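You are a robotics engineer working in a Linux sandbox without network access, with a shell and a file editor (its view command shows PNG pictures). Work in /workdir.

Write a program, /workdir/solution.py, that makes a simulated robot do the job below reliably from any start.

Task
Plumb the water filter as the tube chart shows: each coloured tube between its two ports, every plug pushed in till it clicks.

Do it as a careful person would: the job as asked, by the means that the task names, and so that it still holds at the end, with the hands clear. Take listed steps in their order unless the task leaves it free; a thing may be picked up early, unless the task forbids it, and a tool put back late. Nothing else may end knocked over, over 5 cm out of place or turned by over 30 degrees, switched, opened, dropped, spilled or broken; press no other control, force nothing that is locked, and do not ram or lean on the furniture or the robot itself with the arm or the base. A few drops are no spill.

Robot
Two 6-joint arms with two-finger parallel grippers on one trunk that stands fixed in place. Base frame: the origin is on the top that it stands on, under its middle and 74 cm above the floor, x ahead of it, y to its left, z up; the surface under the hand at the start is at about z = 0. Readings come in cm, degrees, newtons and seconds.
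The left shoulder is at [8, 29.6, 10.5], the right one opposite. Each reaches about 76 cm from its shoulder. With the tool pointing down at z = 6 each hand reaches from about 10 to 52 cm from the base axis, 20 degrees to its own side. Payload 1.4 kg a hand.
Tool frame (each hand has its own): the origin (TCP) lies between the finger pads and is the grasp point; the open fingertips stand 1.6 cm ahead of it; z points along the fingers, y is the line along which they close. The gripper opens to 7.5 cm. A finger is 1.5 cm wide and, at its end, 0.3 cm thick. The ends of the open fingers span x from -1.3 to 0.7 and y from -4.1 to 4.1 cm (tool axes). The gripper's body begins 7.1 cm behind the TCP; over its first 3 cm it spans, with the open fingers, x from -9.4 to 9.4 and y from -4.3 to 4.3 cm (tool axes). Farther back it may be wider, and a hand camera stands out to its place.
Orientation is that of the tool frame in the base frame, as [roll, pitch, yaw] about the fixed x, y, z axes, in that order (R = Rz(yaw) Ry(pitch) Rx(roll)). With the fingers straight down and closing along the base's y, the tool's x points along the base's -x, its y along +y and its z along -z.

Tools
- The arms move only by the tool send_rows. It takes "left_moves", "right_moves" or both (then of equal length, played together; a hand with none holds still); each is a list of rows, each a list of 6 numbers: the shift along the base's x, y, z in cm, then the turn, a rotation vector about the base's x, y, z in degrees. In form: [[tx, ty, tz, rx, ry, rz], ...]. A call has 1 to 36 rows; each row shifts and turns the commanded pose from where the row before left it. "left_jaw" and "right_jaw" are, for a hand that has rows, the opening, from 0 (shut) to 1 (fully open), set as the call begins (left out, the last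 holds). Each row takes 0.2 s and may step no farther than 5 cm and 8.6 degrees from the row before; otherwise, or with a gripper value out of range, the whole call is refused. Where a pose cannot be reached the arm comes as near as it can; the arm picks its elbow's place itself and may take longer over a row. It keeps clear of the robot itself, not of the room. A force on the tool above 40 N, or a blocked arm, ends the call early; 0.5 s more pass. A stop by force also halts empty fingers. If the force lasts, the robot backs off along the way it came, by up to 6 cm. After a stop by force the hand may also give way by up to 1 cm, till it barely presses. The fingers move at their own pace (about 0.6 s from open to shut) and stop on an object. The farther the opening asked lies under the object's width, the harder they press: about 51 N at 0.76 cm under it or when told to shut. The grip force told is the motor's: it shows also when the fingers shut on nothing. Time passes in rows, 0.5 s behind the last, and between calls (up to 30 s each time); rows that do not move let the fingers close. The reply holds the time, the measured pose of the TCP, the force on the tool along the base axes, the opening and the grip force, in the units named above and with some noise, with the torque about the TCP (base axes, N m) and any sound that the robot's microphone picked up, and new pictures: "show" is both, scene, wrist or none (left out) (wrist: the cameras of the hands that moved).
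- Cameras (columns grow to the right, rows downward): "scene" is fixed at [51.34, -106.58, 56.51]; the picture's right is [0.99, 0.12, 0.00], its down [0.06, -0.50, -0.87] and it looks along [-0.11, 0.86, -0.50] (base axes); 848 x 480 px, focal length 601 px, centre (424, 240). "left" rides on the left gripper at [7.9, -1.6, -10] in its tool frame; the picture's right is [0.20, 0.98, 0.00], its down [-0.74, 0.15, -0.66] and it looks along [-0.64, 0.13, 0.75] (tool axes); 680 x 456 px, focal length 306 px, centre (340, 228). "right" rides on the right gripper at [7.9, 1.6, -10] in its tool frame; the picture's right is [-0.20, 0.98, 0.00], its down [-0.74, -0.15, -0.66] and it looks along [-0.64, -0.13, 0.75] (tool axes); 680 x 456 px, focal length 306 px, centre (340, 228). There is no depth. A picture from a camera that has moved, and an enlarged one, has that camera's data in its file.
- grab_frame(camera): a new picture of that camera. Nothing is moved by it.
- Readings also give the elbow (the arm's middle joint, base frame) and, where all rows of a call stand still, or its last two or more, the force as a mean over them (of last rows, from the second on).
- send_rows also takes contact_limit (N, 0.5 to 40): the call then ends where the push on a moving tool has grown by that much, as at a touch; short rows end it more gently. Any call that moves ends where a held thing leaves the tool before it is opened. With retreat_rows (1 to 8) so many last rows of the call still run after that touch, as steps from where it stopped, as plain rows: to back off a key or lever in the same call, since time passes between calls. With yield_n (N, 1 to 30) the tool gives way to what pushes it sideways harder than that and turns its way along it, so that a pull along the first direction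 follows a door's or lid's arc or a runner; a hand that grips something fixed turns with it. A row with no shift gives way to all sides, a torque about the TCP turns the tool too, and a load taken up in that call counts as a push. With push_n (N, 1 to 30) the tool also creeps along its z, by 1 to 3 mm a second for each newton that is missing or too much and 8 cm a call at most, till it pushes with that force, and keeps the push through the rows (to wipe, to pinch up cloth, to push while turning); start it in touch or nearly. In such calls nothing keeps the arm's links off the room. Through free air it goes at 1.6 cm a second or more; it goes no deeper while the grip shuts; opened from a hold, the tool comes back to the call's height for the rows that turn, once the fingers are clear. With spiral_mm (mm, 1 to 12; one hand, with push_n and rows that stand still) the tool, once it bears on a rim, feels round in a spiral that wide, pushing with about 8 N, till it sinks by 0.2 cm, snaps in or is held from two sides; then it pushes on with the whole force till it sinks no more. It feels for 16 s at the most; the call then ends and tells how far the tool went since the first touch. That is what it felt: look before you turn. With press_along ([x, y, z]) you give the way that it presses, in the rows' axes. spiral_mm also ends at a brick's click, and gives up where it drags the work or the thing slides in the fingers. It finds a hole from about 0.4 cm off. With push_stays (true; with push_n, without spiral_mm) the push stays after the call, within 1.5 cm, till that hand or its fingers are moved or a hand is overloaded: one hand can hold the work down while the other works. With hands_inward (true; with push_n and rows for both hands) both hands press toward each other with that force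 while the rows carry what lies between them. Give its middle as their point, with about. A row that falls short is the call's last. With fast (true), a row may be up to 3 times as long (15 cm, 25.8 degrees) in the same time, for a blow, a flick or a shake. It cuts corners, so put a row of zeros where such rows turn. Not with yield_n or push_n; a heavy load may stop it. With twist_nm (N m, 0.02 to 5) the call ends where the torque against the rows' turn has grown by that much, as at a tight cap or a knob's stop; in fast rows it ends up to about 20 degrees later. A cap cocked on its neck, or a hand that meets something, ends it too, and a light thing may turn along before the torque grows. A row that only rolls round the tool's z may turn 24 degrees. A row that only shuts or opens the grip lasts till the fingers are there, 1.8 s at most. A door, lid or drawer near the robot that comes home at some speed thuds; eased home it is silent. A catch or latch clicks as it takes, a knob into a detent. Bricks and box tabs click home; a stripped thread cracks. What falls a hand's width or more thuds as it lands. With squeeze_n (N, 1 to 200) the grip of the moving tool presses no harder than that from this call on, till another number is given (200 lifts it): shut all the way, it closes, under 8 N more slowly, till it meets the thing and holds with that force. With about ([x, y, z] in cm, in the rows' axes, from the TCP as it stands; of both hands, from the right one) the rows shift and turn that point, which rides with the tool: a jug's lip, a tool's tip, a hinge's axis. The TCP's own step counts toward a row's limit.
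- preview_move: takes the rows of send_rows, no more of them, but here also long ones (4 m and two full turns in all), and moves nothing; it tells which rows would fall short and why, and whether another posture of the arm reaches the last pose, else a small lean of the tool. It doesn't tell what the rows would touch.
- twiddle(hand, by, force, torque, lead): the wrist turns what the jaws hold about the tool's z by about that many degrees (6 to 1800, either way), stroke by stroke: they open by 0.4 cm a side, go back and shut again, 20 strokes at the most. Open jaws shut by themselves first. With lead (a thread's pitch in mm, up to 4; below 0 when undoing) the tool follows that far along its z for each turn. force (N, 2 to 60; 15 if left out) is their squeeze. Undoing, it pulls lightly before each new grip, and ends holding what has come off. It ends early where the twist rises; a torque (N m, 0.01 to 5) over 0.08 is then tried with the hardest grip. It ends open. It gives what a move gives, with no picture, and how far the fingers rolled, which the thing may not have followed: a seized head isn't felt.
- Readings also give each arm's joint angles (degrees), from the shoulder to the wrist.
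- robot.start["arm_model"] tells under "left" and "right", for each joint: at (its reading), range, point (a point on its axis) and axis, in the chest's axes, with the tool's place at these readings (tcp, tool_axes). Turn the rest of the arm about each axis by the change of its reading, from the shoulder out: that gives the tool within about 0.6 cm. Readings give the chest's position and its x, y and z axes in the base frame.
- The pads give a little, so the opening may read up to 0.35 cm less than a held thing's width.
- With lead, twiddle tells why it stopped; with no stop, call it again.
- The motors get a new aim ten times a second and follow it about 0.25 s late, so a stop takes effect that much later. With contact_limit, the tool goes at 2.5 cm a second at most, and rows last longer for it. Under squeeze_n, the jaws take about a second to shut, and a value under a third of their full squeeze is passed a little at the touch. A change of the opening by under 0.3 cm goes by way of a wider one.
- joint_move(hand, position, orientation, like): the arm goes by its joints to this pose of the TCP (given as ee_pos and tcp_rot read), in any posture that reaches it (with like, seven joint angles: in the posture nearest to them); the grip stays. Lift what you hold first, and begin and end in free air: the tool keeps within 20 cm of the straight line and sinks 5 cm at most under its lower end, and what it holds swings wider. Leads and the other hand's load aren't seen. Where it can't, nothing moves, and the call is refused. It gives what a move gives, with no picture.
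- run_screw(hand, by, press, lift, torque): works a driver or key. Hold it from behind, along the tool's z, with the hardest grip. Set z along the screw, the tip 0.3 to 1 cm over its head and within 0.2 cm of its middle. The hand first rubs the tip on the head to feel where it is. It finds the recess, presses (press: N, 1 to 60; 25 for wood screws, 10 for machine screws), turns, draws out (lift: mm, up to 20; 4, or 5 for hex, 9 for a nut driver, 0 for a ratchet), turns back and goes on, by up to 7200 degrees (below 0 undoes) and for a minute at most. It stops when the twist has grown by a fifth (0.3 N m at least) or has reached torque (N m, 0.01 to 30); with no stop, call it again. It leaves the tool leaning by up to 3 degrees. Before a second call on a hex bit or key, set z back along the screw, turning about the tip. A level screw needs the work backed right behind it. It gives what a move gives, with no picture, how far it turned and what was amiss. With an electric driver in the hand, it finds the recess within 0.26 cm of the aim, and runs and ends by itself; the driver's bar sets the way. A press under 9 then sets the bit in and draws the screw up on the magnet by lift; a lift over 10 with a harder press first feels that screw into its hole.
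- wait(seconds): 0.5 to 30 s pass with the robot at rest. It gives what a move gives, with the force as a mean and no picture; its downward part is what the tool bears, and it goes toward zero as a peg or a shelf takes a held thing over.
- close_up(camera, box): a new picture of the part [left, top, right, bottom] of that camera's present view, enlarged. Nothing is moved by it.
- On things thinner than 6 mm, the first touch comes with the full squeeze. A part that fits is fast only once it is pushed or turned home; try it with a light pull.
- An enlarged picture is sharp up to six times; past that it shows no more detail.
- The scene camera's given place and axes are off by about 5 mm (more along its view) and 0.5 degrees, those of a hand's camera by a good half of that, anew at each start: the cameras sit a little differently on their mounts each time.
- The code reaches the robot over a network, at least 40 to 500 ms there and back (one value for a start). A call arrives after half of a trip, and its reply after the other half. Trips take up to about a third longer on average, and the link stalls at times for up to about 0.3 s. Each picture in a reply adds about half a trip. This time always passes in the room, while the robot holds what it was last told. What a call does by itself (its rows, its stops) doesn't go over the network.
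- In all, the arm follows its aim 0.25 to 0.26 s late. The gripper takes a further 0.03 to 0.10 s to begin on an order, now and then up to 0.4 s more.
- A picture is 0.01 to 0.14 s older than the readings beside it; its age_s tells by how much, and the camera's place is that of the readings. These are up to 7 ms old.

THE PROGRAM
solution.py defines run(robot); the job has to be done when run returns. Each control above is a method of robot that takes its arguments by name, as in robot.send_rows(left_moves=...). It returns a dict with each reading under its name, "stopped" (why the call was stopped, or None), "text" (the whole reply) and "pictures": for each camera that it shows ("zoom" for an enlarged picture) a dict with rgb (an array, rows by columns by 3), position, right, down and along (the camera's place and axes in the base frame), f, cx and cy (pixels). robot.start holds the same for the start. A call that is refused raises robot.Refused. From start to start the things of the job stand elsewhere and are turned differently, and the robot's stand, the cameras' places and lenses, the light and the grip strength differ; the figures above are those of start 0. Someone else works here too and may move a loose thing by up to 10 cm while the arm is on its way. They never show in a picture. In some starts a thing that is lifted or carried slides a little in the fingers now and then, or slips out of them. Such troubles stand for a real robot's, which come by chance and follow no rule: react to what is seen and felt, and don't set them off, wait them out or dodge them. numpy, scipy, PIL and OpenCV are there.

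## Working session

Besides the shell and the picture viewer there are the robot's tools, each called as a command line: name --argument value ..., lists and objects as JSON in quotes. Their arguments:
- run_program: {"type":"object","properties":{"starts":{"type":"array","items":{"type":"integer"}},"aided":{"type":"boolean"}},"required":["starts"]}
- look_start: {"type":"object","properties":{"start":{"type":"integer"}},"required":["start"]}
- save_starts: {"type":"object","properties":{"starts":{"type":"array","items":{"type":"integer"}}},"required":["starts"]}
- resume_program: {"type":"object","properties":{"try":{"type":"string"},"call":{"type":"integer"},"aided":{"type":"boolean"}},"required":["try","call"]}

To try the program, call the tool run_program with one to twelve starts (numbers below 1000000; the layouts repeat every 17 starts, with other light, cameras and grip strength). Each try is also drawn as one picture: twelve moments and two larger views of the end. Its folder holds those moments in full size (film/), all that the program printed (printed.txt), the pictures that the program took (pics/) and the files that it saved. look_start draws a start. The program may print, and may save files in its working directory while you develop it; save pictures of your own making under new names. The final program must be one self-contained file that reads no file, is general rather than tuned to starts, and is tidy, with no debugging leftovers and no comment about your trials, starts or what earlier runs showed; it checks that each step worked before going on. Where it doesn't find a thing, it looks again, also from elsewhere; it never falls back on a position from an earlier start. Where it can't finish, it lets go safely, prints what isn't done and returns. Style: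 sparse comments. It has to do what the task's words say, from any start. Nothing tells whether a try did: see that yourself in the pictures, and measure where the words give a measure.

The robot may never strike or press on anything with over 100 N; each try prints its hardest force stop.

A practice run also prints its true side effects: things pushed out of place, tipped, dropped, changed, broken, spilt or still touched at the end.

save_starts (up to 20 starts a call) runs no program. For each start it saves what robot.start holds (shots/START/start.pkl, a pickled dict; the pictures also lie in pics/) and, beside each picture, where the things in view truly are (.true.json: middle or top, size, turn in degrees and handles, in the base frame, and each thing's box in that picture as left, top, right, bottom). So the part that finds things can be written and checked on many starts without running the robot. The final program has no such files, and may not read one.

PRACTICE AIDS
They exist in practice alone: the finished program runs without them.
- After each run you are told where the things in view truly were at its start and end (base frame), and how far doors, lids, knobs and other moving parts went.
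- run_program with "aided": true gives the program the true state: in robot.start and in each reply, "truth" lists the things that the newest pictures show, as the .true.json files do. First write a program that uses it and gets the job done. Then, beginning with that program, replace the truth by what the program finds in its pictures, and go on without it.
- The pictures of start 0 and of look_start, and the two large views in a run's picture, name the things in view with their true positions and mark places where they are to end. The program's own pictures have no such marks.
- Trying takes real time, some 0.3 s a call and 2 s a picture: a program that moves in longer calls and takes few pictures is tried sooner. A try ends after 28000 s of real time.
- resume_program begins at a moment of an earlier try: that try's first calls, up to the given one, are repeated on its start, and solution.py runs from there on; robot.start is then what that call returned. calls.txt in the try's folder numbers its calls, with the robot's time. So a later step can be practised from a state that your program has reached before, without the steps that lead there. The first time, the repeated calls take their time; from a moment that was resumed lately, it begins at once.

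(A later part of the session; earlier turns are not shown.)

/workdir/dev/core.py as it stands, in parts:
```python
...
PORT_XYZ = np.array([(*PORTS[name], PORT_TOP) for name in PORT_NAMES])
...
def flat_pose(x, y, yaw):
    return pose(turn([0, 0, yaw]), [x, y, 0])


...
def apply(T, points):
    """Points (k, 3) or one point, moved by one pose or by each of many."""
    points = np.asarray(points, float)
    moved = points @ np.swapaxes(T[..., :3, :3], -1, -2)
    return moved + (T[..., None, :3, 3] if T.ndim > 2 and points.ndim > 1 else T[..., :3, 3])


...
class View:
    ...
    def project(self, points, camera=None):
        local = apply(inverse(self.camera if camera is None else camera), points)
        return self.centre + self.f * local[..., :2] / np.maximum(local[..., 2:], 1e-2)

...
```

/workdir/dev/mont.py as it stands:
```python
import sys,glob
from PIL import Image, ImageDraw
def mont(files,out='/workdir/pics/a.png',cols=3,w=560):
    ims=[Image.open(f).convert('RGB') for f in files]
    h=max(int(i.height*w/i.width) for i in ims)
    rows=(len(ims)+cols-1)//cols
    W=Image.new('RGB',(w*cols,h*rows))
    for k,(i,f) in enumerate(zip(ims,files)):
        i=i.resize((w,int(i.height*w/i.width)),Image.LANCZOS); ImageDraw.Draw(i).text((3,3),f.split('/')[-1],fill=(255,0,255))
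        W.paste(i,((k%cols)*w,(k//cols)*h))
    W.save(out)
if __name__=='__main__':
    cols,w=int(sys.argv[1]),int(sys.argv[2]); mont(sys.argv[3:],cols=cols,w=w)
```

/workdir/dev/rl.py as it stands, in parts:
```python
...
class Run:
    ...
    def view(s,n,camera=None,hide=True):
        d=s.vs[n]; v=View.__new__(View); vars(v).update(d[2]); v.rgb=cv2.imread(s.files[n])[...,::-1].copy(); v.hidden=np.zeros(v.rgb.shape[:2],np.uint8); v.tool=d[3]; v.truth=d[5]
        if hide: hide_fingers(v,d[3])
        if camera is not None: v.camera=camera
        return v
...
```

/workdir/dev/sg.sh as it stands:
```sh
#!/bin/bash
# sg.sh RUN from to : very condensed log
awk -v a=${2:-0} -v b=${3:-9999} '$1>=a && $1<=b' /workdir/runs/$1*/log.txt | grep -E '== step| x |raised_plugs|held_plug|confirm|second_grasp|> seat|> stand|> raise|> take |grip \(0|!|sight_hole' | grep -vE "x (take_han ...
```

```bash
cd /workdir/dev; export OMP_NUM_THREADS=1 OPENBLAS_NUM_THREADS=1; W=200 ./sg.sh 027_start41 45 135; echo; W=200 ./sg.sh 027_start43 105 215; grep -E '^ *(5[2-9]|6[0-4]) ' ../runs/027_start40/log.txt | cut -c1-170
```

```text
48 == step black []
50 > take (black ([31.72 -33.34 0.75] [0.92 -0.39 0. ] 0.76) -41.00 0.00 0.00 
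52 confirm ([31.6 -33.48 0.75] [0.93 -0.37 0. ] [0.49]) | [30.2, -33.3, 0.8]t90
55 < grip (0.00) = 1.29 
57 > seat (black 4 160.00 (3.50 3.90))
58 < sight_hole (black 4) = [39.26 -30.22 6.1 ] off [0.1 0.18 0. ] 
59 < held_plug = (([-0.25 -0.11 1.23] [-0.66 -0.01 0.75]) 1.21) from [-0.34 0. 1.41] th -40.9 -> -41.5 [35.4, -27.0, 12.3]t2 
64 ! ['heard: snap'] F [-1.0, 1.5, 20.9] at [37.46, -29.88, 7.48]
68 == step black [(4)]
72 < raised_plugs = (([40.6 -30.94 9.62] [-0.1 0.04 -0.99] 0.38) ([41.03 -26.61 5.27] [-0.08 -0.18 -0.98] 0.37)) [37.6, -30.0, 6.9]t0 
74 < raised_plugs = (([41.1 -32.8 8.35] [0.57 0.74 -0.35] 0.38) ([40.87 -31.94 6.01] [-0.09 0.06 -0.99] 0.34)) [37.6, -30.0, 6.9]t0 
76 < raised_plugs = (([37.87 -27.12 8.13] [0.09 -0.87 -0.49] 0.47) ([39.28 -28.14 3.09] [-0.57 -0.8 -0.17] 0.45)) 
76 second_grasp (-0.04 -40.00 20.00 290.00)
78 confirm ([37.68 -27.02 7.92] [0.09 -0.87 -0.49] [0.3]) | [37.6, -30.0, 6.9]t0
81 < grip (0.00) = 0.00 
83 == step black [(4)]
87 < raised_plugs = (([36.37 -24.67 9.42] [-0.61 -0.74 0.27] 0.50) ([41.15 -30.66 5.5 ] [0.62 -0.66 0.42] 0.42)) [37.6, -30.0, 6.9]t0 
87 second_grasp (-8.24 -45.00 260.00 160.00)
92 == step black [(4)]
96 < raised_plugs = (([32.92 -19.41 5.45] [-0.71 -0.66 -0.22] 0.37) ([32.62 -24.63 6.57] [0.14 -0.13 -0.98] 0.34)) [37.6, -30.0, 6.9]t0 
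98 < raised_plugs = (([41.24 -26.57 5.13] [-0.28 0.01 -0.96] 0.51) ([32.86 -19.49 5.9 ] [-0.7 -0.68 -0.21] 0.48)) [37.6, -30.0, 6.9]t0 
98 second_grasp (0.35 -45.00 50.00 160.00)
98 > raise_plug
100 confirm ([41.26 -26.44 5.12] [-0.28 0.01 -0.96] [0.35]) | [37.6, -30.0, 6.9]t0
103 < grip (0.15) = 0.51 
103 > stand (black)
108 == step black [(4)]
112 < raised_plugs = (([41.43 -25.94 5.91] [0.18 -0.98 -0.04] 0.48) ([39.48 -28.1 3.07] [-0.54 -0.81 0.24] 0.46)) [37.6, -30.0, 6.9]t0 
112 second_grasp (-3.06 -45.00 30.00 160.00)
112 > raise_plug
113 == step black [(4)]
117 < raised_plugs = (([41.4 -26.34 5.22] [-0.34 0.03 -0.94] 0.45) ([39.37 -28.26 2.76] [-0.02 -0.2 -0.98] 0.34)) [37.6, -30.0, 6.9]t0 
119 < raised_plugs = (([41.41 -26.34 5.21] [-0.34 0.01 -0.94] 0.44) ([39.37 -28.26 2.81] [-0.01 -0.2 -0.98] 0.34)) [37.6, -30.0, 6.9]t0 
119 second_grasp (-0.20 -45.00 50.00 160.00)
121 confirm ([41.45 -26.28 5.19] [-0.34 0.01 -0.94] [0.35]) | [37.6, -30.0, 6.9]t0
124 < grip (0.00) = 1.33 
125 > seat (black 7 160.00 (1.50 3.00))
126 < sight_hole (black 7) = [56.53 -21.98 6.1 ] off [0.19 0.27 0. ] 
127 < held_plug = (([-0.53 -0.07 1.27] [-0.67 0.01 0.74]) 0.96) from [-0.51 -0. 1.44] th -45.2 -> -42.2 [37.6, -30.0, 6.9]t1 
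133 ! ['heard: snap'] F [-2.5, -1.7, 20.6] at [54.84, -21.75, 7.86]

106 == step black []
108 > take (black ([26.49 -36.44 0.75] [0.82 0.57 0. ] 0.66) -41.00 0.00 0.00 
110 confirm ([26.45 -36.35 0.75] [0.81 0.59 0. ] [0.58]) from ([26.49 -36.44 0.75] [0.82 0.57 0. ]) 
113 < grip (0.00) = 1.31 
115 > seat (black 4 160.00 (3.50 3.90))
116 < sight_hole (black 4) = [36.01 -29.88 6.1 ] off [-0.15 -0.08 0. ] 
117 < held_plug = (([-0.12 0.09 1.72] [-0.66 0.02 0.75]) 1.21) from [-0.08 -0. 1.62] th -40.9 -> -41.5 
122 ! ['heard: snap'] F [-0.5, 0.2, 20.9] at [35.8, -28.45, 8.04]
126 == step black [(4)]
130 < raised_plugs = () 
132 < raised_plugs = (([38.77 -26.17 6.79] [-0.73 -0.67 0.09] 0.39) ([42.61 -22.4 8.21] [0.06 0.45 -0.89] 0.36)) 
134 < raised_plugs = (([38.26 -26.32 5.27] [-0.36 0.03 -0.93] 0.45)) 
134 second_grasp (-0.03 -45.00 40.00 160.00)
134 > raise_plug
136 confirm ([38.19 -26.43 5.29] [-0.36 0.03 -0.93] [0.29]) from ([38.26 -26.32 5.27] [-0.36 0.03 -0.93]) 
139 < grip (0.15) = 0.53 
139 > stand (black)
144 == step black [(4)]
148 < raised_plugs = (([40.37 -29.85 9.02] [-0.19 0.03 -0.98] 0.40) ([37.42 -30.42 8.35] [-0.1 0.04 -0.99] 0.40)) 
150 < raised_plugs = (([37.6 -30.48 9.48] [-0.11 0.02 -0.99] 0.43) ([36.17 -33.01 9.56] [-0.05 0.09 -0.99] 0.40)) 
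150 second_grasp (1.43 -45.00 290.00 300.00)
152 confirm ([37.15 -30.64 9.52] [-0.11 0.02 -0.99] [0.24]) from ([37.6 -30.48 9.48] [-0.11 0.02 -0.99]) 
153 == step black [(4)]
157 < raised_plugs = (([31. -25.66 9.51] [-0.54 -0.42 -0.73] 0.46) ([38.31 -25.88 4.76] [-0.11 -0.16 -0.98] 0.38)) 
159 < raised_plugs = (([30.85 -25.69 9.45] [-0.63 -0.38 -0.68] 0.45) ([38.34 -25.86 5.18] [-0.11 -0.16 -0.98] 0.40)) 
159 second_grasp (-8.02 -40.00 90.00 170.00)
165 == step black [(4)]
169 < raised_plugs = (([30.93 -24.12 2.87] [-0.19 0.11 -0.97] 0.42) ([35.21 -21.62 8.7 ] [0.02 -0.11 -0.99] 0.41)) 
171 < raised_plugs = (([35.98 -21.19 8.25] [-0.02 -0.2 -0.98] 0.42) ([33.26 -22.7 9. ] [0.04 -0.1 -0.99] 0.37)) 
171 second_grasp (1.52 -35.00 130.00 170.00)
173 confirm ([35.8 -21.15 8.25] [-0.02 -0.2 -0.98] [0.05]) from ([35.98 -21.19 8.25] [-0.02 -0.2 -0.98]) 
175 == step black [(4)]
179 < raised_plugs = (([36.15 -24.72 6.27] [-0.42 -0.1 -0.9 ] 0.50) ([34.5 -25.2 7.47] [0.04 -0.1 -0.99] 0.41)) 
179 second_grasp (0.83 -40.00 60.00 170.00)
181 confirm ([36.33 -24.67 6.18] [-0.42 -0.1 -0.9 ] [0.18]) from ([36.15 -24.72 6.27] [-0.42 -0.1 -0.9 ]) 
185 < grip (0.00) = 0.02 
191 == step black [(4)]
195 < raised_plugs = (([34.58 -24.96 9.52] [-0.16 0.51 -0.84] 0.45) ([31.64 -21.37 9.03] [-0.14 -0.47 -0.87] 0.39)) 
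197 < raised_plugs = (([30.96 -24.4 5.83] [0.88 0.19 -0.43] 0.46) ([30.88 -18.77 5.7 ] [-0.98 -0.13 0.16] 0.45)) 
197 second_grasp (1.25 -40.00 90.00 300.00)
199 confirm ([31.05 -24.65 5.9 ] [0.88 0.19 -0.43] [0.27]) from ([30.96 -24.4 5.83] [0.88 0.19 -0.43]) 
200 == step black [(4)]
204 < raised_plugs = (([29.6 -20.37 7.75] [-0.74 -0.64 -0.22] 0.43) ([30.18 -23.19 7.06] [0.13 -0.15 -0.98] 0.36)) 
206 < raised_plugs = (([30.33 -18.46 6.37] [-0.72 -0.68 -0.12] 0.59) ([29.61 -18.17 8.92] [-0.62 -0.66 -0.41] 0.54)) 
206 second_grasp (-8.32 -40.00 90.00 170.00)
206 > raise_plug
208 ! ['right hand out of reach, approached as far as the arm can: row 4 (row 4: joint 4 at its end (1 is at the shoulder); short by 0.7 cm and 0.0 degrees)'] F [0.7, 1.3, 0.3] at [38.86, -14.68, 14.1
212 == step green []
214 > take (green ([14.54 -0.36 0.75] [0.28 -0.96 0. ] 0.80) 90.00 0.00 0.00 
  52  149   < grip (0.00) = 1.33  
  52  149  > lift (black)
  54  157  < travel ([ 35.56  23.36  90.    78.58 128.64 -81.34]) = None err [-0.45 -0.45 -1.01  0.72 -0.95 -0.56] 
  54  157  > seat (black 4 160.00 (3.50 3.90))
  55  157   < sight_hole (black 4) = [ 44.16 -25.34   6.1 ] off [0.05 0.2  0.  ] 
  56  157   < held_plug  = (([-0.28 -0.05  1.22] [-0.66  0.    0.75]) 1.22) from [-0.34 -0.    1.42] th -40.8 -> -41.1  [0.5s]
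  59  163   < settle  = None err [ 0.01 -0.09 -0.09] rot [-0.16 -0.04 -0.1 ] 
  60  166   < depth  = 1.08 f -0.28 s 0.02 F [-0.01, 0.1, 6.4] T [-0.06, 0.0, 0.03] w 1.32 
  61  168       !  ['heard: snap'] F [-1.5, 0.7, 20.9] at [42.38, -25.03, 7.75]
  61  168    < depth  = 1.77 f -0.37 s 0.15 F [-1.65, 0.72, 21.98] T [-0.1, -0.03, 0.03] w 1.32 
  62  170    < depth  = 1.41 f -0.06 s -0.05 F [-0.08, 0.79, -5.58] T [0.06, 0.07, 0.0] w 1.32 
  63  171   < push_home  = True  
  64  173   < grip (3.00) = 3.00  
```

```bash
cd /workdir/dev; export OMP_NUM_THREADS=1 OPENBLAS_NUM_THREADS=1; cat > pm.py <<'E'
# pm.py RUN:n RUN:n ... : pictures from several runs, with crest lines
from rl import *
from mont import mont
fs=[];C={}
for a in sys.argv[1:]:
    name,n=a.split(':'); n=int(n); name=name if '_' in name else '027_start'+name
    R=C.setdefault(name,None) or Run(name); C[name]=R
    n=min((k for k in R.vs if k>=n)); B=flat_pose(*R.D['values'][19:])
    v=R.view(n); im=v.rgb[...,::-1].copy(); P=apply(B,PORT_XYZ)
    for k,(u,p) in enumerate(zip(v.project(P),P)):
        if abs(u).max()<2000: cv2.circle(im,tuple(np.int32(u)),2,(255,0,255),-1); cv2.putText(im,'%d'%k,tuple(np.int32(u+8)),0,.4,(255,0,255))
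    fs.append('/tmp/pv%s_%d.png'%(name[-2:],n)); cv2.imwrite(fs[-1],im)
mont(fs,cols=2 if len(fs)<=4 else 3,w=680 if len(fs)<=4 else 520)
E
grep -E '> seat \(black' ../runs/027_start{34,38}/log.txt; python3 pm.py 40:55 41:58 43:116 34:125 34:142 38:362
```

```text
../runs/027_start34/log.txt: 124  317  > seat (black 4 160.00 (3.50 3.90))
../runs/027_start34/log.txt: 141  364  > seat (black 4 160.00 (3.50 3.90))
../runs/027_start34/log.txt: 167  411  > seat (black 7 160.00 (1.50 3.00))
../runs/027_start34/log.txt: 187  448  > seat (black 7 160.00 (1.50 3.00))
../runs/027_start38/log.txt: 361  797  > seat (black 4 330.00 (3.50 3.90))
../runs/027_start38/log.txt: 395  857  > seat (black 7 320.00 (1.50 3.00))
```

View /workdir/pics/a.png

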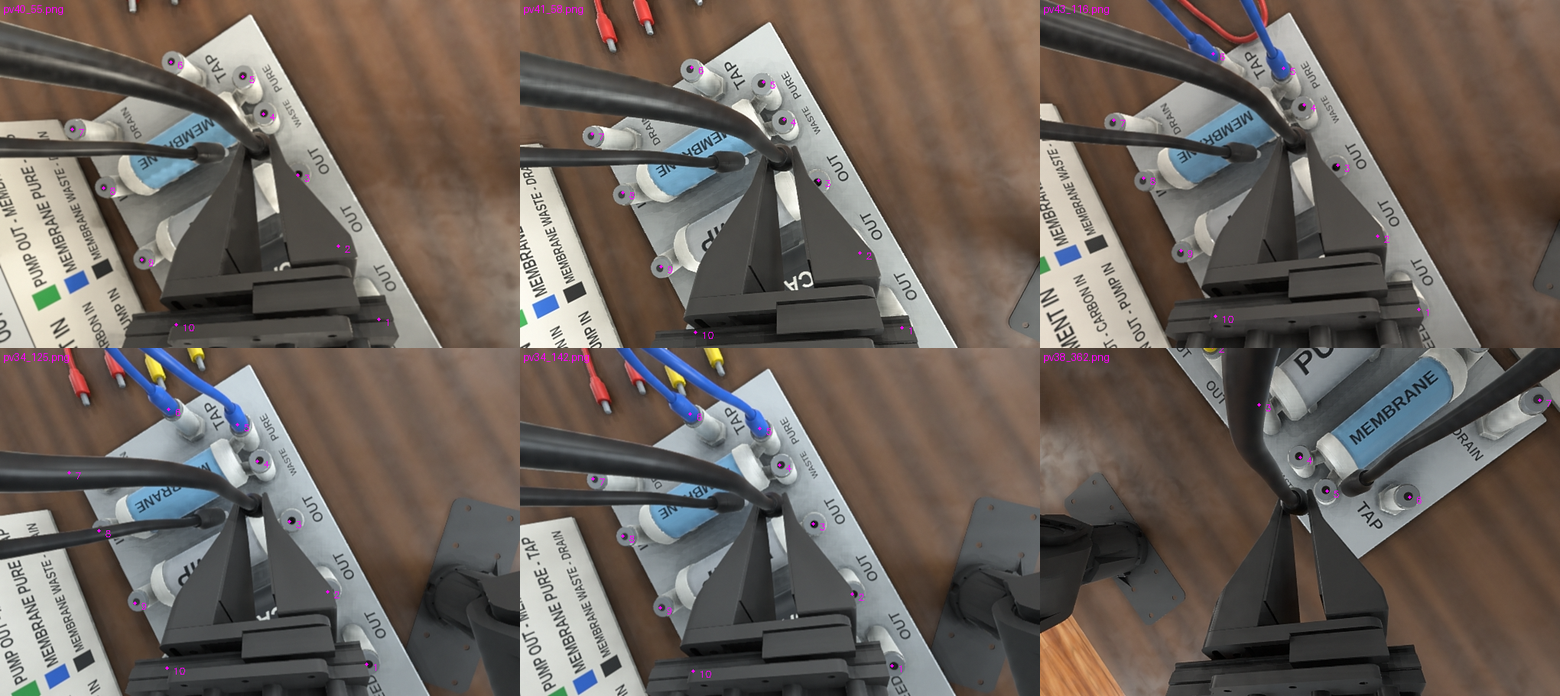

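```bash
cd /workdir/dev; export OMP_NUM_THREADS=1 OPENBLAS_NUM_THREADS=1; W=190 ./sg.sh 027_start34 290 720
```

```text
294 == step yellow []
296 > take (yellow ([18.15 -47.99 0.75] [-0.82 0.57 0. ] 0.91) -95.00 0.00 40.00 
298 confirm ([17.8 -47.61 0.75] [-0.81 0.58 0. ] [1.]) | [18.6, -47.9, 0.8]t90 [22.1, -43.1, 0.8]t90
301 < grip (0.00) = 1.33 
307 == step yellow []
311 > take (yellow ([18.64 -51. 0.75] [0.47 -0.88 0. ] 0.99) -41.00 -7.50 0.00 
313 confirm ([18.82 -50.97 0.73] [0.47 -0.88 -0. ] [0.62]) | [27.1, -46.3, 0.8]t90 [19.9, -51.6, 0.8]t90
316 < grip (0.00) = 1.32 
318 ! ["right hand out of reach, approached as far as the arm can: row 15 (row 15: the arm can't take that pose from this posture; short by 1.4 cm and 3.0 deg"] F [0.1, -0.6, -2.6] at [21.04
319 ! ["right hand out of reach, approached as far as the arm can: row 1 (row 1: the arm can't take that pose from this posture; short by 1.6 cm and 7.0 degre"] F [-0.2, -0.5, -3.1] at [21.0
319 > seat (yellow 9 180.00 (3.50 3.90))
321 ! ["right hand out of reach, approached as far as the arm can: row 1 (row 1: the arm can't take that pose from this posture; short by 0.6 cm and 2.0 degre"] F [-0.2, 0.1, -1.6] at [20.97
323 ! ["right hand out of reach, approached as far as the arm can: row 1 (row 1: the arm can't take that pose from this posture; short by 0.4 cm and 2.0 degre"] F [-0.1, 0.0, -0.2] at [21.02
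324 x sight_hole its port is not where it was
324 x seat its port is not where it was
335 == step yellow []
337 > take (yellow ([44.31 -60.15 0.75] [0.99 -0.17 0. ] 0.96) -41.00 0.00 0.00 
339 confirm ([44.33 -59.98 0.75] [0.99 -0.16 0. ] [0.68]) | [46.1, -53.2, 0.8]t90 [45.6, -60.7, 0.8]t90
342 < grip (0.00) = 1.31 
345 > seat (yellow 9 180.00 (3.50 3.90))
346 < sight_hole (yellow 9) = [36.17 -20.87 6.1 ] off [-0.12 -0.04 0. ] 
347 < held_plug = (([-0.27 -0.03 1.61] [-0.66 0. 0.75]) 1.37) from [-0.13 -0. 1.6 ] th -41.2 -> -41.2 [32.2, -21.8, 10.1]t12 [35.1, -18.6, 12.5]t2 
355 ! ['heard: snap'] F [2.0, -0.8, 18.7] at [36.35, -19.32, 8.65]
359 == step yellow [(9)]
363 < raised_plugs = (([33.18 -23.57 8.8 ] [0.08 0.07 -0.99] 0.69)) [34.4, -24.0, 8.3]t8 [37.4, -21.4, 6.9]t0 
363 second_grasp (1.11 -30.00 270.00 170.00)
365 confirm ([33.23 -23.52 8.8 ] [0.08 0.07 -0.99] [0.65]) | [34.4, -24.0, 8.3]t8 [37.4, -21.4, 6.9]t0
370 < grip (0.00) = 1.30 
371 > seat (yellow 2 170.00 (1.50 3.00))
372 < sight_hole (yellow 2) = [19.15 -27.59 6.1 ] off [-0.03 -0.03 0. ] 
373 < held_plug = (([-0.39 -0.04 1.49] [-0.49 -0.01 0.87]) 1.52) from [-0.17 -0. 1.38] th -30.1 -> -29.5 [19.0, -25.3, 9.8]t1 [37.4, -21.4, 6.9]t1 
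379 ! ['heard: snap'] F [1.4, 0.1, 18.2] at [19.8, -25.93, 8.63]
383 == step orange []
385 > take (orange ([18.92 9.09 0.75] [0.57 -0.82 0. ] 0.88) -95.00 0.00 10.00 
387 confirm ([19.17 8.81 0.75] [0.58 -0.81 0. ] [1.01]) | [20.7, 8.3, 0.8]t90 [24.8, 11.3, 0.8]t90
391 < grip (0.00) = 1.34 
398 == step orange []
400 > take (orange ([14.61 15.01 0.75] [-0.78 0.62 0. ] 1.01) -41.00 0.00 0.00 
402 confirm ([14.38 15.01 0.75] [-0.79 0.61 0. ] [0.67]) | [15.7, 14.6, 0.8]t90 [13.4, 12.0, 0.8]t90
407 < grip (0.00) = 1.31 
409 > seat (orange 10 180.00 (3.50 3.90))
410 < sight_hole (orange 10) = [31.42 -15.99 6.1 ] off [-0.02 -0.21 0. ] 
411 < held_plug = (([-0.41 -0.04 1.43] [-0.66 0. 0.75]) 1.25) from [-0.13 -0. 1.54] th -40.4 -> -41.6 [29.8, -13.0, 12.6]t1 [27.0, -16.2, 10.3]t11 
421 ! ['heard: snap'] F [0.6, -0.5, 19.9] at [31.58, -14.27, 8.47]
425 == step orange [(10)]
429 < raised_plugs = (([28.87 -18.83 8.85] [0.07 0.09 -0.99] 0.62)) [32.6, -16.4, 6.9]t1 [30.1, -19.3, 8.3]t9 
429 second_grasp (0.54 -20.00 270.00 180.00)
431 confirm ([28.91 -18.9 8.85] [0.07 0.09 -0.99] [0.6]) | [32.6, -16.4, 6.9]t1 [30.1, -19.3, 8.3]t9
435 < grip (0.00) = 1.32 
436 > seat (orange 1 180.00 (1.50 3.00))
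437 < sight_hole (orange 1) = [14.34 -22.53 6.1 ] off [0.02 -0.02 -0. ] 
438 < held_plug = (([-0.35 -0.04 1.46] [-0.33 0. 0.94]) 1.52) from [-0.12 -0. 1.24] th -19.7 -> -19.4 [32.6, -16.4, 6.9]t2 [13.7, -20.6, 9.7]t1 
444 ! ['heard: snap'] F [0.5, 0.7, 18.7] at [14.67, -20.81, 8.68]
448 == step red []
450 > take (red ([49.3 -44.79 0.75] [-0.61 0.8 0. ] 0.99) 105.00 0.00 10.00 
452 confirm ([49.38 -44.64 0.75] [-0.62 0.79 0. ] [0.81]) | [50.1, -45.1, 0.8]t90 [54.3, -41.9, 0.8]t90
456 < grip (0.00) = 1.31 
462 == step red []
464 > take (red ([21.25 -49.68 0.75] [-0.76 0.65 0. ] 0.90) 90.00 0.00 0.00 
466 confirm ([21.14 -49.64 0.75] [-0.76 0.66 0. ] [0.9]) | [21.6, -49.6, 0.8]t90 [26.2, -45.1, 0.8]t90
469 < grip (0.00) = 1.33 
476 == step red []
478 > take (red ([47.5 -51.09 0.75] [0.86 0.51 0. ] 0.99) -41.00 0.00 0.00 
480 confirm ([47.45 -50.92 0.75] [0.85 0.52 0. ] [0.59]) | [45.0, -45.6, 0.8]t90 [49.0, -51.4, 0.8]t90
484 < grip (0.00) = 1.28 
487 > seat (red 11 190.00 (3.50 3.90))
488 < sight_hole (red 11) = [26.55 -10.79 6.1 ] off [-0.04 -0.06 0. ] 
489 < held_plug = (([-0.45 -0.02 1.6 ] [-0.66 0. 0.75]) 1.42) from [-0.16 0. 1.46] th -40.8 -> -41.4 [22.7, -11.9, 10.2]t12 [24.7, -8.5, 12.1]t2 
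495 ! ['heard: snap'] F [1.0, 1.2, 20.2] at [26.39, -9.14, 8.72]
499 == step red [(11)]
503 < raised_plugs = (([24.46 -14.08 8.76] [0.06 0.09 -0.99] 0.56)) [25.7, -14.5, 8.2]t9 [27.8, -11.3, 6.9]t0 
505 < raised_plugs = (([24.49 -14.14 8.64] [0.06 0.09 -0.99] 0.56)) [26.0, -14.7, 8.2]t15 [27.8, -11.3, 6.9]t0 
505 second_grasp (1.66 -40.00 250.00 230.00)
507 confirm ([24.48 -14.14 8.63] [0.06 0.09 -0.99] [0.03]) | [26.7, -16.2, 5.2]t11 [27.8, -11.3, 6.9]t1
509 == step red [(11)]
513 < raised_plugs = (([25.43 -15.88 6.04] [0.05 0.19 -0.98] 0.38) ([27.46 -15.09 9.94] [-0.18 0.17 -0.97] 0.38)) [26.7, -16.2, 5.2]t11 [27.8, -11.3, 6.9]t1 
515 < raised_plugs = (([25.41 -15.79 5.87] [0.05 0.19 -0.98] 0.40) ([27.32 -14.96 9.3 ] [-0.03 0.1 -0.99] 0.35)) [26.7, -16.2, 5.2]t11 [27.8, -11.3, 6.9]t1 
517 < raised_plugs = (([25.36 -15.72 5.68] [0.05 0.19 -0.98] 0.44) ([27.4 -14.97 9.57] [-0. 0.11 -0.99] 0.34)) [26.7, -16.2, 5.2]t11 [27.8, -11.3, 6.9]t1 
521 < raised_plugs = (([25.58 -15.98 5.82] [0.03 0.19 -0.98] 0.47) ([35.35 -16.86 7.53] [-0.17 0.11 -0.98] 0.45)) [26.7, -16.2, 5.2]t11 [27.8, -11.3, 6.9]t1 
523 < raised_plugs = (([25.49 -16.01 6.04] [-0.02 0.2 -0.98] 0.47) ([35.38 -16.88 7.52] [-0.17 0.11 -0.98] 0.46)) [26.7, -16.2, 5.2]t11 [27.8, -11.3, 6.9]t1 
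525 < raised_plugs = (([24.64 -18.06 3.45] [-0.56 -0.64 -0.52] 0.59) ([25.47 -16.01 6.04] [-0.01 0.2 -0.98] 0.47)) [26.7, -16.2, 5.2]t11 [27.8, -11.3, 6.9]t1 
525 second_grasp (-8.69 -40.00 60.00 230.00)
525 > raise_plug
531 == step red [(11)]
535 < raised_plugs = (([25.51 -15.75 5.59] [0.05 0.19 -0.98] 0.45) ([25.91 -16.7 8.67] [0.02 0.11 -0.99] 0.37)) [27.1, -17.2, 8.3]t73 [27.9, -11.1, 7.0]t5 
537 < raised_plugs = (([25.52 -15.71 5.57] [0.05 0.19 -0.98] 0.45) ([25.9 -16.7 8.68] [0.02 0.11 -0.99] 0.37)) [31.3, -25.3, 21.2]t93 [27.8, -11.3, 7.0]t2 
539 < raised_plugs = (([25.52 -15.72 5.67] [0.06 0.19 -0.98] 0.44) ([25.9 -16.7 8.69] [0.02 0.11 -0.99] 0.37)) [25.7, -17.2, 20.5]t99 [27.9, -11.3, 7.0]t2 
539 second_grasp (0.41 -35.00 280.00 220.00)
541 confirm ([25.64 -15.85 5.65] [0.06 0.19 -0.98] [0.03]) | [25.7, -17.2, 20.5]t99 [27.9, -11.3, 7.0]t2
543 == step red [(11)]
547 < raised_plugs = (([26.69 -11.58 9.2 ] [-0.01 -0.44 -0.9 ] 0.34)) [25.7, -17.2, 20.5]t99 [27.9, -11.3, 7.0]t2 
549 < raised_plugs = () [24.1, -10.9, 7.4]t21 [27.9, -11.3, 7.0]t3 
551 < raised_plugs = (([23.08 -10.56 8.3 ] [0.11 0. -0.99] 0.34)) [21.7, -10.8, 4.6]t17 [27.8, -11.3, 7.0]t1 
555 < raised_plugs = (([20.48 -10.35 5.23] [0.1 -0.3 -0.95] 0.56)) [21.7, -10.9, 4.6]t17 [27.8, -11.3, 7.0]t1 
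557 < raised_plugs = (([20.48 -10.35 5.22] [0.08 -0.29 -0.95] 0.69)) [21.7, -10.9, 4.6]t17 [27.8, -11.3, 7.0]t1 
557 second_grasp (-2.05 -30.00 90.00 230.00)
557 > raise_plug
559 confirm ([20.45 -10.32 5.21] [0.08 -0.29 -0.95] [0.55]) | [21.7, -10.9, 4.6]t17 [27.8, -11.3, 7.0]t1
562 < grip (0.15) = 0.58 
562 > stand (red)
562 x stand a pose is out of reach
562 > stand (red)
562 x stand a pose is out of reach
568 == step red [(11)]
572 < raised_plugs = (([20.58 -10.44 4.71] [0.2 0.01 -0.98] 0.35) ([27.3 -9.64 9.57] [0.29 0.07 -0.95] 0.34)) [21.7, -11.0, 4.6]t17 [27.8, -11.3, 7.0]t1 
574 < raised_plugs = (([20.52 -10.48 5.31] [0. -0.34 -0.94] 0.71)) [21.7, -11.0, 4.6]t17 [27.8, -11.3, 7.0]t1 
574 second_grasp (-1.88 -30.00 80.00 230.00)
574 > raise_plug
577 confirm ([20.36 -10.37 5.27] [0. -0.34 -0.94] [0.46]) | [21.7, -11.0, 4.6]t17 [27.8, -11.3, 7.0]t1
581 < grip (0.15) = 0.48 
581 > stand (red)
586 == step red [(11)]
589 ! ['heard: pop'] F [-0.4, -0.2, 0.6] at [23.1, -11.83, 21.77]
590 < raised_plugs = (([27.02 -9.26 9.47] [0.52 0.55 -0.65] 0.34)) [21.5, -10.8, 4.5]t19 [27.8, -11.2, 7.0]t1 
592 < raised_plugs = (([20. -8.9 6.27] [0.11 -0.03 -0.99] 0.35) ([19.68 -8.31 8.22] [0.1 -0.03 -0.99] 0.34)) [21.5, -10.8, 4.5]t19 [27.8, -11.2, 7.0]t1 
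594 < raised_plugs = (([19.79 -9.66 5.79] [-0.05 -0.11 -0.99] 0.59)) [21.7, -11.1, 4.1]t19 [27.8, -11.2, 7.0]t1 
594 second_grasp (0.91 -40.00 50.00 230.00)
597 confirm ([19.86 -10.18 5.84] [-0.05 -0.11 -0.99] [0.4]) | [21.5, -10.7, 4.4]t18 [27.8, -11.2, 7.0]t1
600 < grip (0.00) = 1.39 
601 > seat (red 0 230.00 (1.50 3.00))
602 < sight_hole (red 0) = [12.3 -15.27 6.1 ] off [0.02 0.09 0. ] 
603 < held_plug = (([-0.35 -0.01 1.78] [-0.61 0.04 0.79]) 0.99) from [-0.19 -0. 1.27] th -40.0 -> -37.6 [11.2, -16.1, 8.7]t11 [27.7, -11.3, 7.0]t3 
618 ! ['heard: snap'] F [-5.2, 1.3, 23.4] at [11.06, -13.82, 9.63]
627 == step yellow [(2)]
632 < raised_plugs = (([26.03 -25.29 4.68] [-0.18 -0.08 -0.98] 0.76)) [20.3, -28.0, 7.0]t1 [27.2, -25.7, 4.2]t17 
632 second_grasp (-5.18 -25.00 90.00 150.00)
632 > raise_plug
634 confirm ([26. -24.98 4.66] [-0.18 -0.08 -0.98] [0.69]) | [20.3, -28.0, 7.0]t1 [27.2, -25.7, 4.2]t17
635 ! stopped in row 10 (right hand): limit F [-2.3, -1.1, 2.3] at [25.44, -26.81, 9.31]
637 == step yellow [(2)]
641 < raised_plugs = (([26.31 -24.69 4.75] [-0.18 -0.08 -0.98] 0.68)) [20.2, -28.0, 7.0]t1 [27.4, -25.4, 4.3]t16 
641 second_grasp (-5.25 -25.00 80.00 150.00)
641 > raise_plug
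643 confirm ([26.21 -24.68 4.77] [-0.18 -0.08 -0.98] [0.72]) | [20.2, -28.0, 7.0]t1 [27.4, -25.4, 4.3]t16
648 < grip (0.15) = 0.58 
648 > stand (yellow)
653 ! ['right hand out of reach, approached as far as the arm can: row 4 (row 4: joint 4 at its end (1 is at the shoulder); short by 0.5 cm and 0.0 degrees)'] F [12.5, 4.0, -1.4] at [23.08, 
653 == step yellow [(2)]
654 ! ["right hand out of reach, approached as far as the arm can: row 7 (row 7: the arm would meet the robot's body; short by 0.3 cm and 1.0 degrees)"] F [20.3, 1.7, 5.5] at [18.38, -31.81,
657 < raised_plugs = (([22.16 -28.78 4.77] [-0.19 0.04 -0.98] 0.44)) [15.8, -30.1, 7.0]t0 [23.2, -29.4, 4.3]t16 
659 < raised_plugs = (([22.17 -28.86 4.78] [-0.25 -0.11 -0.96] 0.68)) [15.8, -30.1, 7.0]t0 [23.2, -29.4, 4.3]t16 
659 second_grasp (-10.77 -30.00 20.00 150.00)
659 > raise_plug
661 confirm ([21.9 -28.57 4.81] [-0.25 -0.11 -0.96] [0.63]) | [15.8, -30.1, 7.0]t0 [23.2, -29.4, 4.3]t16
662 ! ["right hand out of reach, approached as far as the arm can: row 4 (row 4: the arm would meet the robot's body; short by 0.6 cm and 1.0 degrees)"] F [-3.5, -18.3, -0.9] at [21.35, -35.
663 ! ["right hand out of reach, approached as far as the arm can: row 1 (row 1: the arm would meet the robot's body; short by 1.3 cm and 2.0 degrees)"] F [-3.5, -17.7, -0.3] at [21.4, -35.6
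664 ! ["right hand out of reach, approached as far as the arm can: row 1 (row 1: the arm would meet the robot's body; short by 1.3 cm and 2.0 degrees)"] F [-4.3, -17.6, -1.1] at [21.4, -35.6
665 ! ["right hand out of reach, approached as far as the arm can: row 1 (row 1: the arm would meet the robot's body; short by 1.4 cm and 2.0 degrees)"] F [-2.6, -17.6, -1.2] at [21.4, -35.6
666 < grip (0.15) = 0.08 
668 ! ["right hand out of reach, approached as far as the arm can: row 1 (row 1: the arm would meet the robot's body; short by 0.7 cm and 0.0 degrees)"] F [0.9, -12.7, 0.1] at [21.7, -35.35,
669 ! ['right hand out of reach, approached as far as the arm can: row 3 (row 3: joint 4 at its end (1 is at the shoulder); short by 2.1 cm and 6.0 degrees)'] F [2.5, -6.2, -4.6] at [21.58, 
672 == step yellow [(2)]
676 < raised_plugs = (([22.22 -28.92 4.68] [-0.25 -0.18 -0.95] 0.76)) [15.8, -30.1, 7.0]t1 [23.2, -29.4, 4.3]t16 
676 second_grasp (-10.80 -30.00 30.00 150.00)
676 > raise_plug
678 confirm ([22.09 -28.66 4.67] [-0.25 -0.18 -0.95] [0.67]) | [15.8, -30.1, 7.0]t1 [23.2, -29.4, 4.3]t16
679 ! stopped in row 6 (right hand): limit F [-2.0, -1.4, 5.2] at [23.49, -32.9, 10.76]
681 == step yellow [(2)]
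685 < raised_plugs = (([22.34 -28.87 4.47] [-0.18 0.08 -0.98] 0.51)) [15.8, -30.1, 7.0]t1 [23.2, -29.4, 4.2]t17 
687 < raised_plugs = (([22.03 -28.96 4.67] [-0.29 -0.12 -0.95] 0.84)) [15.8, -30.1, 7.0]t1 [23.2, -29.4, 4.2]t17 
687 second_grasp (-10.74 -30.00 20.00 150.00)
687 > raise_plug
689 confirm ([21.79 -28.52 4.68] [-0.29 -0.12 -0.95] [0.65]) | [15.8, -30.1, 7.0]t1 [23.2, -29.4, 4.2]t17
690 ! ["right hand out of reach, approached as far as the arm can: row 3 (row 3: the arm would meet the robot's body; short by 1.5 cm and 3.0 degrees)"] F [-1.4, -17.0, -3.4] at [21.29, -36.
691 ! ["right hand out of reach, approached as far as the arm can: row 1 (row 1: the arm would meet the robot's body; short by 1.5 cm and 2.0 degrees)"] F [-0.4, -15.8, -3.7] at [21.3, -36.4
692 ! ["right hand out of reach, approached as far as the arm can: row 1 (row 1: the arm would meet the robot's body; short by 1.4 cm and 2.0 degrees)"] F [0.2, -14.3, -1.8] at [21.34, -36.3
693 ! ["right hand out of reach, approached as far as the arm can: row 1 (row 1: the arm would meet the robot's body; short by 1.6 cm and 2.0 degrees)"] F [-0.9, -15.5, -2.9] at [21.33, -36.
694 < grip (0.15) = 0.06 
696 ! ['right hand out of reach, approached as far as the arm can: row 2 (row 2: joint 4 at its end (1 is at the shoulder); short by 0.7 cm and 0.0 degrees)'] F [0.6, -12.9, -6.6] at [21.51,
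697 ! ['right hand out of reach, approached as far as the arm can: row 2 (row 2: joint 4 at its end (1 is at the shoulder); short by 0.8 cm and 2.0 degrees)'] F [0.6, -4.5, -6.2] at [21.28, 
700 == step yellow [(2)]
704 < raised_plugs = (([22.18 -28.9 4.55] [-0.32 -0.16 -0.93] 0.70)) [15.8, -30.1, 7.0]t1 [23.2, -29.4, 4.2]t17 
704 second_grasp (-10.81 -30.00 100.00 150.00)
704 > raise_plug
706 confirm ([22.03 -28.65 4.55] [-0.32 -0.16 -0.93] [0.62]) | [15.8, -30.1, 7.0]t1 [23.2, -29.4, 4.2]t17
707 ! stopped in row 6 (right hand): limit F [-1.9, -1.4, 5.5] at [23.22, -31.92, 10.27]
709 == step yellow [(2)]
```

```bash
cd /workdir/dev; export OMP_NUM_THREADS=1 OPENBLAS_NUM_THREADS=1; W=175 ./sg.sh 027_start50 160 480
```

```text
161 > take (yellow ([28.81 -55.08 0.75] [0.94 0.33 0. ] 0.93) -41.00 0.00 0.00 
163 confirm ([28.98 -55.04 0.75] [0.94 0.35 0. ] [0.74]) | [30.4, -54.8, 0.8]t90 [31.8, -59.1, 0.8]t90
166 < grip (0.00) = 1.29 
168 > seat (yellow 9 330.00 (3.50 3.90))
169 < sight_hole (yellow 9) = [42.64 -30.85 6.1 ] off [-0.02 0. 0. ] 
170 < held_plug = (([-0.3 0.06 1.28] [-0.68 0. 0.74]) 1.50) from [-0.24 0. 1.46] th -40.8 -> -42.6 [41.9, -34.6, 12.5]t2 [38.2, -32.5, 10.1]t11 
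170 x seat its plug is too far askew in the fingers
176 == step yellow []
178 > take (yellow ([37.23 -61.06 0.75] [0.99 -0.11 0. ] 1.01) -41.00 0.00 0.00 
180 confirm ([37.12 -61.07 0.75] [0.99 -0.11 0. ] [0.78]) | [39.1, -54.9, 0.8]t90 [38.6, -61.0, 0.8]t90
183 < grip (0.00) = 1.30 
185 > seat (yellow 2 340.00 (3.50 3.90))
186 < sight_hole (yellow 2) = [25.16 -25.21 6.1 ] off [0.01 0.05 0. ] 
187 < held_plug = (([-0.35 0.08 1.35] [-0.66 0.02 0.75]) 1.49) from [-0.35 -0. 1.48] th -41.0 -> -41.6 [29.1, -30.0, 10.3]t10 [25.1, -29.3, 12.4]t2 
193 ! ['heard: snap'] F [1.2, -0.6, 20.7] at [25.85, -26.52, 8.49]
197 == step yellow [(2)]
201 < raised_plugs = (([29.45 -27.8 5.16] [-0.17 0.1 -0.98] 0.63)) [30.4, -27.7, 4.8]t9 [26.1, -25.1, 6.9]t1 
201 second_grasp (-0.59 -25.00 260.00 330.00)
201 > raise_plug
203 confirm ([29.41 -27.94 5.15] [-0.17 0.1 -0.98] [0.66]) | [30.4, -27.7, 4.8]t9 [26.1, -25.1, 6.9]t1
207 < grip (0.15) = 0.53 
207 > stand (yellow)
212 == step yellow [(2)]
216 < raised_plugs = (([29.51 -24.59 9.43] [-0.63 -0.37 -0.68] 0.47) ([29.35 -24.19 7.74] [-0.41 -0.19 -0.89] 0.41)) [30.4, -22.0, 5.0]t20 [26.1, -25.1, 6.9]t0 
218 < raised_plugs = (([29.45 -22.24 5.4 ] [-0.21 0.29 -0.93] 0.57) ([29.35 -24.45 9.2 ] [-0.71 -0.5 -0.49] 0.45)) [30.4, -22.0, 5.0]t20 [26.1, -25.1, 6.9]t0 
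218 second_grasp (-1.80 -40.00 350.00 320.00)
218 > raise_plug
220 confirm ([29.46 -22.38 5.35] [-0.21 0.29 -0.93] [0.49]) | [30.4, -22.0, 5.0]t20 [26.1, -25.1, 6.9]t0
224 < grip (0.15) = 0.52 
224 > stand (yellow)
228 == step yellow [(2)]
232 < raised_plugs = (([29.05 -22.02 5.65] [-0.1 -0.05 -0.99] 0.50)) [30.1, -22.1, 5.0]t21 [26.1, -25.1, 6.9]t0 
234 < raised_plugs = (([29.13 -22.06 5.84] [-0.08 -0.07 -0.99] 0.60)) [30.1, -22.1, 5.0]t21 [26.1, -25.1, 6.9]t0 
234 second_grasp (0.91 -35.00 310.00 330.00)
236 confirm ([29.43 -22.12 5.82] [-0.08 -0.07 -0.99] [0.08]) | [31.3, -22.0, 5.1]t19 [26.1, -25.1, 6.9]t0
238 == step yellow [(2)]
242 < raised_plugs = (([30.09 -22.33 5.78] [-0.29 0.37 -0.88] 0.71)) [31.2, -22.0, 5.2]t19 [26.1, -25.1, 6.9]t0 
242 second_grasp (-1.16 -40.00 350.00 320.00)
242 > raise_plug
244 confirm ([30.37 -22.1 5.78] [-0.29 0.37 -0.88] [0.46]) | [31.2, -22.0, 5.2]t19 [26.1, -25.1, 6.9]t0
248 < grip (0.15) = 0.54 
248 > stand (yellow)
252 == step yellow [(2)]
256 < raised_plugs = (([29.28 -21.95 5.41] [-0.15 -0.13 -0.98] 0.48) ([29.84 -23.14 7.13] [-0.18 -0.08 -0.98] 0.42)) [30.3, -22.0, 5.0]t21 [26.1, -25.1, 6.9]t0 
258 < raised_plugs = (([29.32 -22.24 5.46] [-0.22 0.32 -0.92] 0.82)) [30.3, -22.0, 5.0]t21 [26.1, -25.1, 6.9]t0 
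258 second_grasp (-1.64 -40.00 350.00 320.00)
260 confirm ([29.5 -22.48 5.34] [-0.22 0.32 -0.92] [0.54]) | [30.3, -22.0, 5.0]t21 [26.1, -25.1, 6.9]t0
265 < grip (0.00) = 0.43 
265 > stand (yellow)
274 == step yellow [(2)]
279 < raised_plugs = (([29.06 -22.65 6. ] [-0.23 0.3 -0.93] 0.54)) [29.9, -22.3, 5.6]t22 [26.1, -25.1, 6.9]t1 
281 < raised_plugs = (([29.05 -22.61 5.91] [-0.18 0.34 -0.92] 0.60)) [29.9, -22.3, 5.6]t22 [26.1, -25.1, 6.9]t1 
281 second_grasp (-1.72 -40.00 350.00 320.00)
283 confirm ([29.06 -22.7 5.88] [-0.18 0.34 -0.92] [0.56]) | [29.9, -22.3, 5.6]t22 [26.1, -25.1, 6.9]t1
287 < grip (0.00) = 0.46 
287 > stand (yellow)
292 == step yellow [(2)]
296 < raised_plugs = (([28.06 -22.69 6.19] [-0.23 0.33 -0.92] 0.67)) [29.0, -22.3, 5.7]t25 [26.1, -25.1, 6.9]t1 
296 second_grasp (-2.09 -40.00 350.00 320.00)
296 > raise_plug
298 confirm ([28.17 -22.69 6.16] [-0.23 0.33 -0.92] [0.74]) | [29.0, -22.3, 5.7]t25 [26.1, -25.1, 6.9]t1
300 < grip (0.15) = 0.06 
306 == step yellow [(2)]
310 < raised_plugs = (([29.32 -22.47 5.39] [-0.22 0.33 -0.92] 0.55)) [30.0, -22.1, 5.1]t21 [26.1, -25.1, 6.9]t1 
313 < raised_plugs = (([29.12 -22.37 5.61] [-0.23 0.31 -0.92] 0.55)) [30.0, -22.1, 5.1]t21 [26.1, -25.1, 6.9]t1 
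313 second_grasp (-2.33 -40.00 350.00 320.00)
316 confirm ([29.14 -22.46 5.57] [-0.23 0.31 -0.92] [0.56]) | [30.0, -22.1, 5.1]t21 [26.1, -25.1, 6.9]t1
319 < grip (0.00) = 0.42 
319 > stand (yellow)
320 ! ['heard: pop'] F [0.7, 0.6, 0.7] at [30.59, -24.79, 11.95]
324 == step yellow [(2)]
329 < raised_plugs = (([32.41 -22.81 6.32] [0.5 0.38 -0.78] 0.46) ([33.71 -23.01 9.57] [-0.1 0.26 -0.96] 0.41)) [33.7, -22.3, 6.2]t20 [26.1, -25.1, 6.9]t1 
331 < raised_plugs = (([32.71 -22.77 6.74] [0.08 0.34 -0.94] 0.59) ([29.1 -20.2 9.32] [-0.18 0.31 -0.93] 0.41)) [33.7, -22.3, 6.2]t20 [26.1, -25.1, 6.9]t1 
331 second_grasp (-0.95 -20.00 150.00 340.00)
333 confirm ([32.64 -22.64 6.77] [0.08 0.34 -0.94] [0.55]) | [33.7, -22.3, 6.2]t20 [26.1, -25.1, 6.9]t1
335 < grip (0.00) = 0.48 
335 > stand (yellow)
343 == step green []
345 > take (green ([22.6 3.65 0.75] [-0.11 -0.99 0. ] 0.97) 95.00 0.00 0.00 
347 confirm ([22.77 4.03 0.75] [-0.11 -0.99 0. ] [0.92]) | [23.5, 3.4, 0.8]t90 [30.2, 3.1, 0.8]t90
352 < grip (0.00) = 1.31 
359 == step green []
361 > take (green ([27.9 5.46 0.75] [0.99 -0.11 0. ] 0.96) -41.00 0.00 0.00 
363 confirm ([28.04 5.39 0.75] [0.99 -0.11 0. ] [0.77]) | [28.6, 0.1, 0.8]t90 [29.2, 5.7, 0.8]t90
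366 < grip (0.00) = 1.29 
368 > seat (green 8 320.00 (3.50 3.90))
369 < sight_hole (green 8) = [43.21 -38.95 6.1 ] off [-0.11 -0.13 -0. ] 
370 < held_plug = (([-0.29 0.08 1.33] [-0.66 0.01 0.75]) 1.44) from [-0.28 -0. 1.46] th -40.7 -> -41.6 [39.2, -38.4, 10.1]t12 [42.1, -41.7, 12.5]t2 
375 ! ['heard: snap'] F [1.2, -0.9, 19.9] at [43.52, -40.13, 8.4]
379 == step green [(8)]
383 < raised_plugs = (([39.95 -35.7 4.96] [0.15 -0.13 -0.98] 0.65)) [41.1, -35.6, 4.6]t11 [44.3, -38.6, 6.9]t1 
383 second_grasp (-0.41 -40.00 60.00 320.00)
383 > raise_plug
385 confirm ([39.87 -35.85 4.96] [0.15 -0.13 -0.98] [0.55]) | [41.1, -35.6, 4.6]t11 [44.3, -38.6, 6.9]t1
390 < grip (0.15) = 0.52 
390 > stand (green)
395 == step green [(8)]
399 < raised_plugs = (([39.12 -38.41 8.28] [-0.02 -0.35 -0.94] 0.76)) [40.1, -38.3, 8.1]t20 [44.3, -38.6, 6.9]t1 
399 second_grasp (1.50 -45.00 40.00 320.00)
401 confirm ([39.03 -38.46 8.29] [-0.02 -0.35 -0.94] [0.74]) | [40.1, -38.3, 8.1]t20 [44.3, -38.6, 6.9]t1
403 < grip (0.00) = 1.32 
404 > seat (green 3 320.00 (1.50 3.00))
407 < sight_hole (green 3) = [25.7 -32.12 6.1 ] off [-0.02 0.12 0. ] 
408 < held_plug = (([-0.21 0.07 1.28] [-0.72 0.01 0.69]) 1.25) from [-0.36 0. 1.4 ] th -45.6 -> -46.2 [26.2, -35.4, 10.1]t1 [44.3, -38.6, 6.9]t1 
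439 < sight_hole (green 3) = [25.75 -32.33 6.1 ] off [0.03 -0.09 0. ] 
440 < held_plug = (([-0.21 0.06 1.28] [-0.73 0. 0.69]) 1.19) from [-0.21 0.07 1.28] th -46.2 -> -46.5 [23.6, -33.1, 10.5]t0 [44.3, -38.6, 6.9]t2 
469 < sight_hole (green 3) = [25.73 -32.17 6.1 ] off [0.01 0.08 0. ] 
470 < held_plug = (([-0.22 0.06 1.27] [-0.73 0. 0.69]) 1.28) from [-0.21 0.06 1.28] th -46.5 -> -46.5 [26.1, -35.6, 10.2]t0 [44.3, -38.6, 6.9]t2 
```

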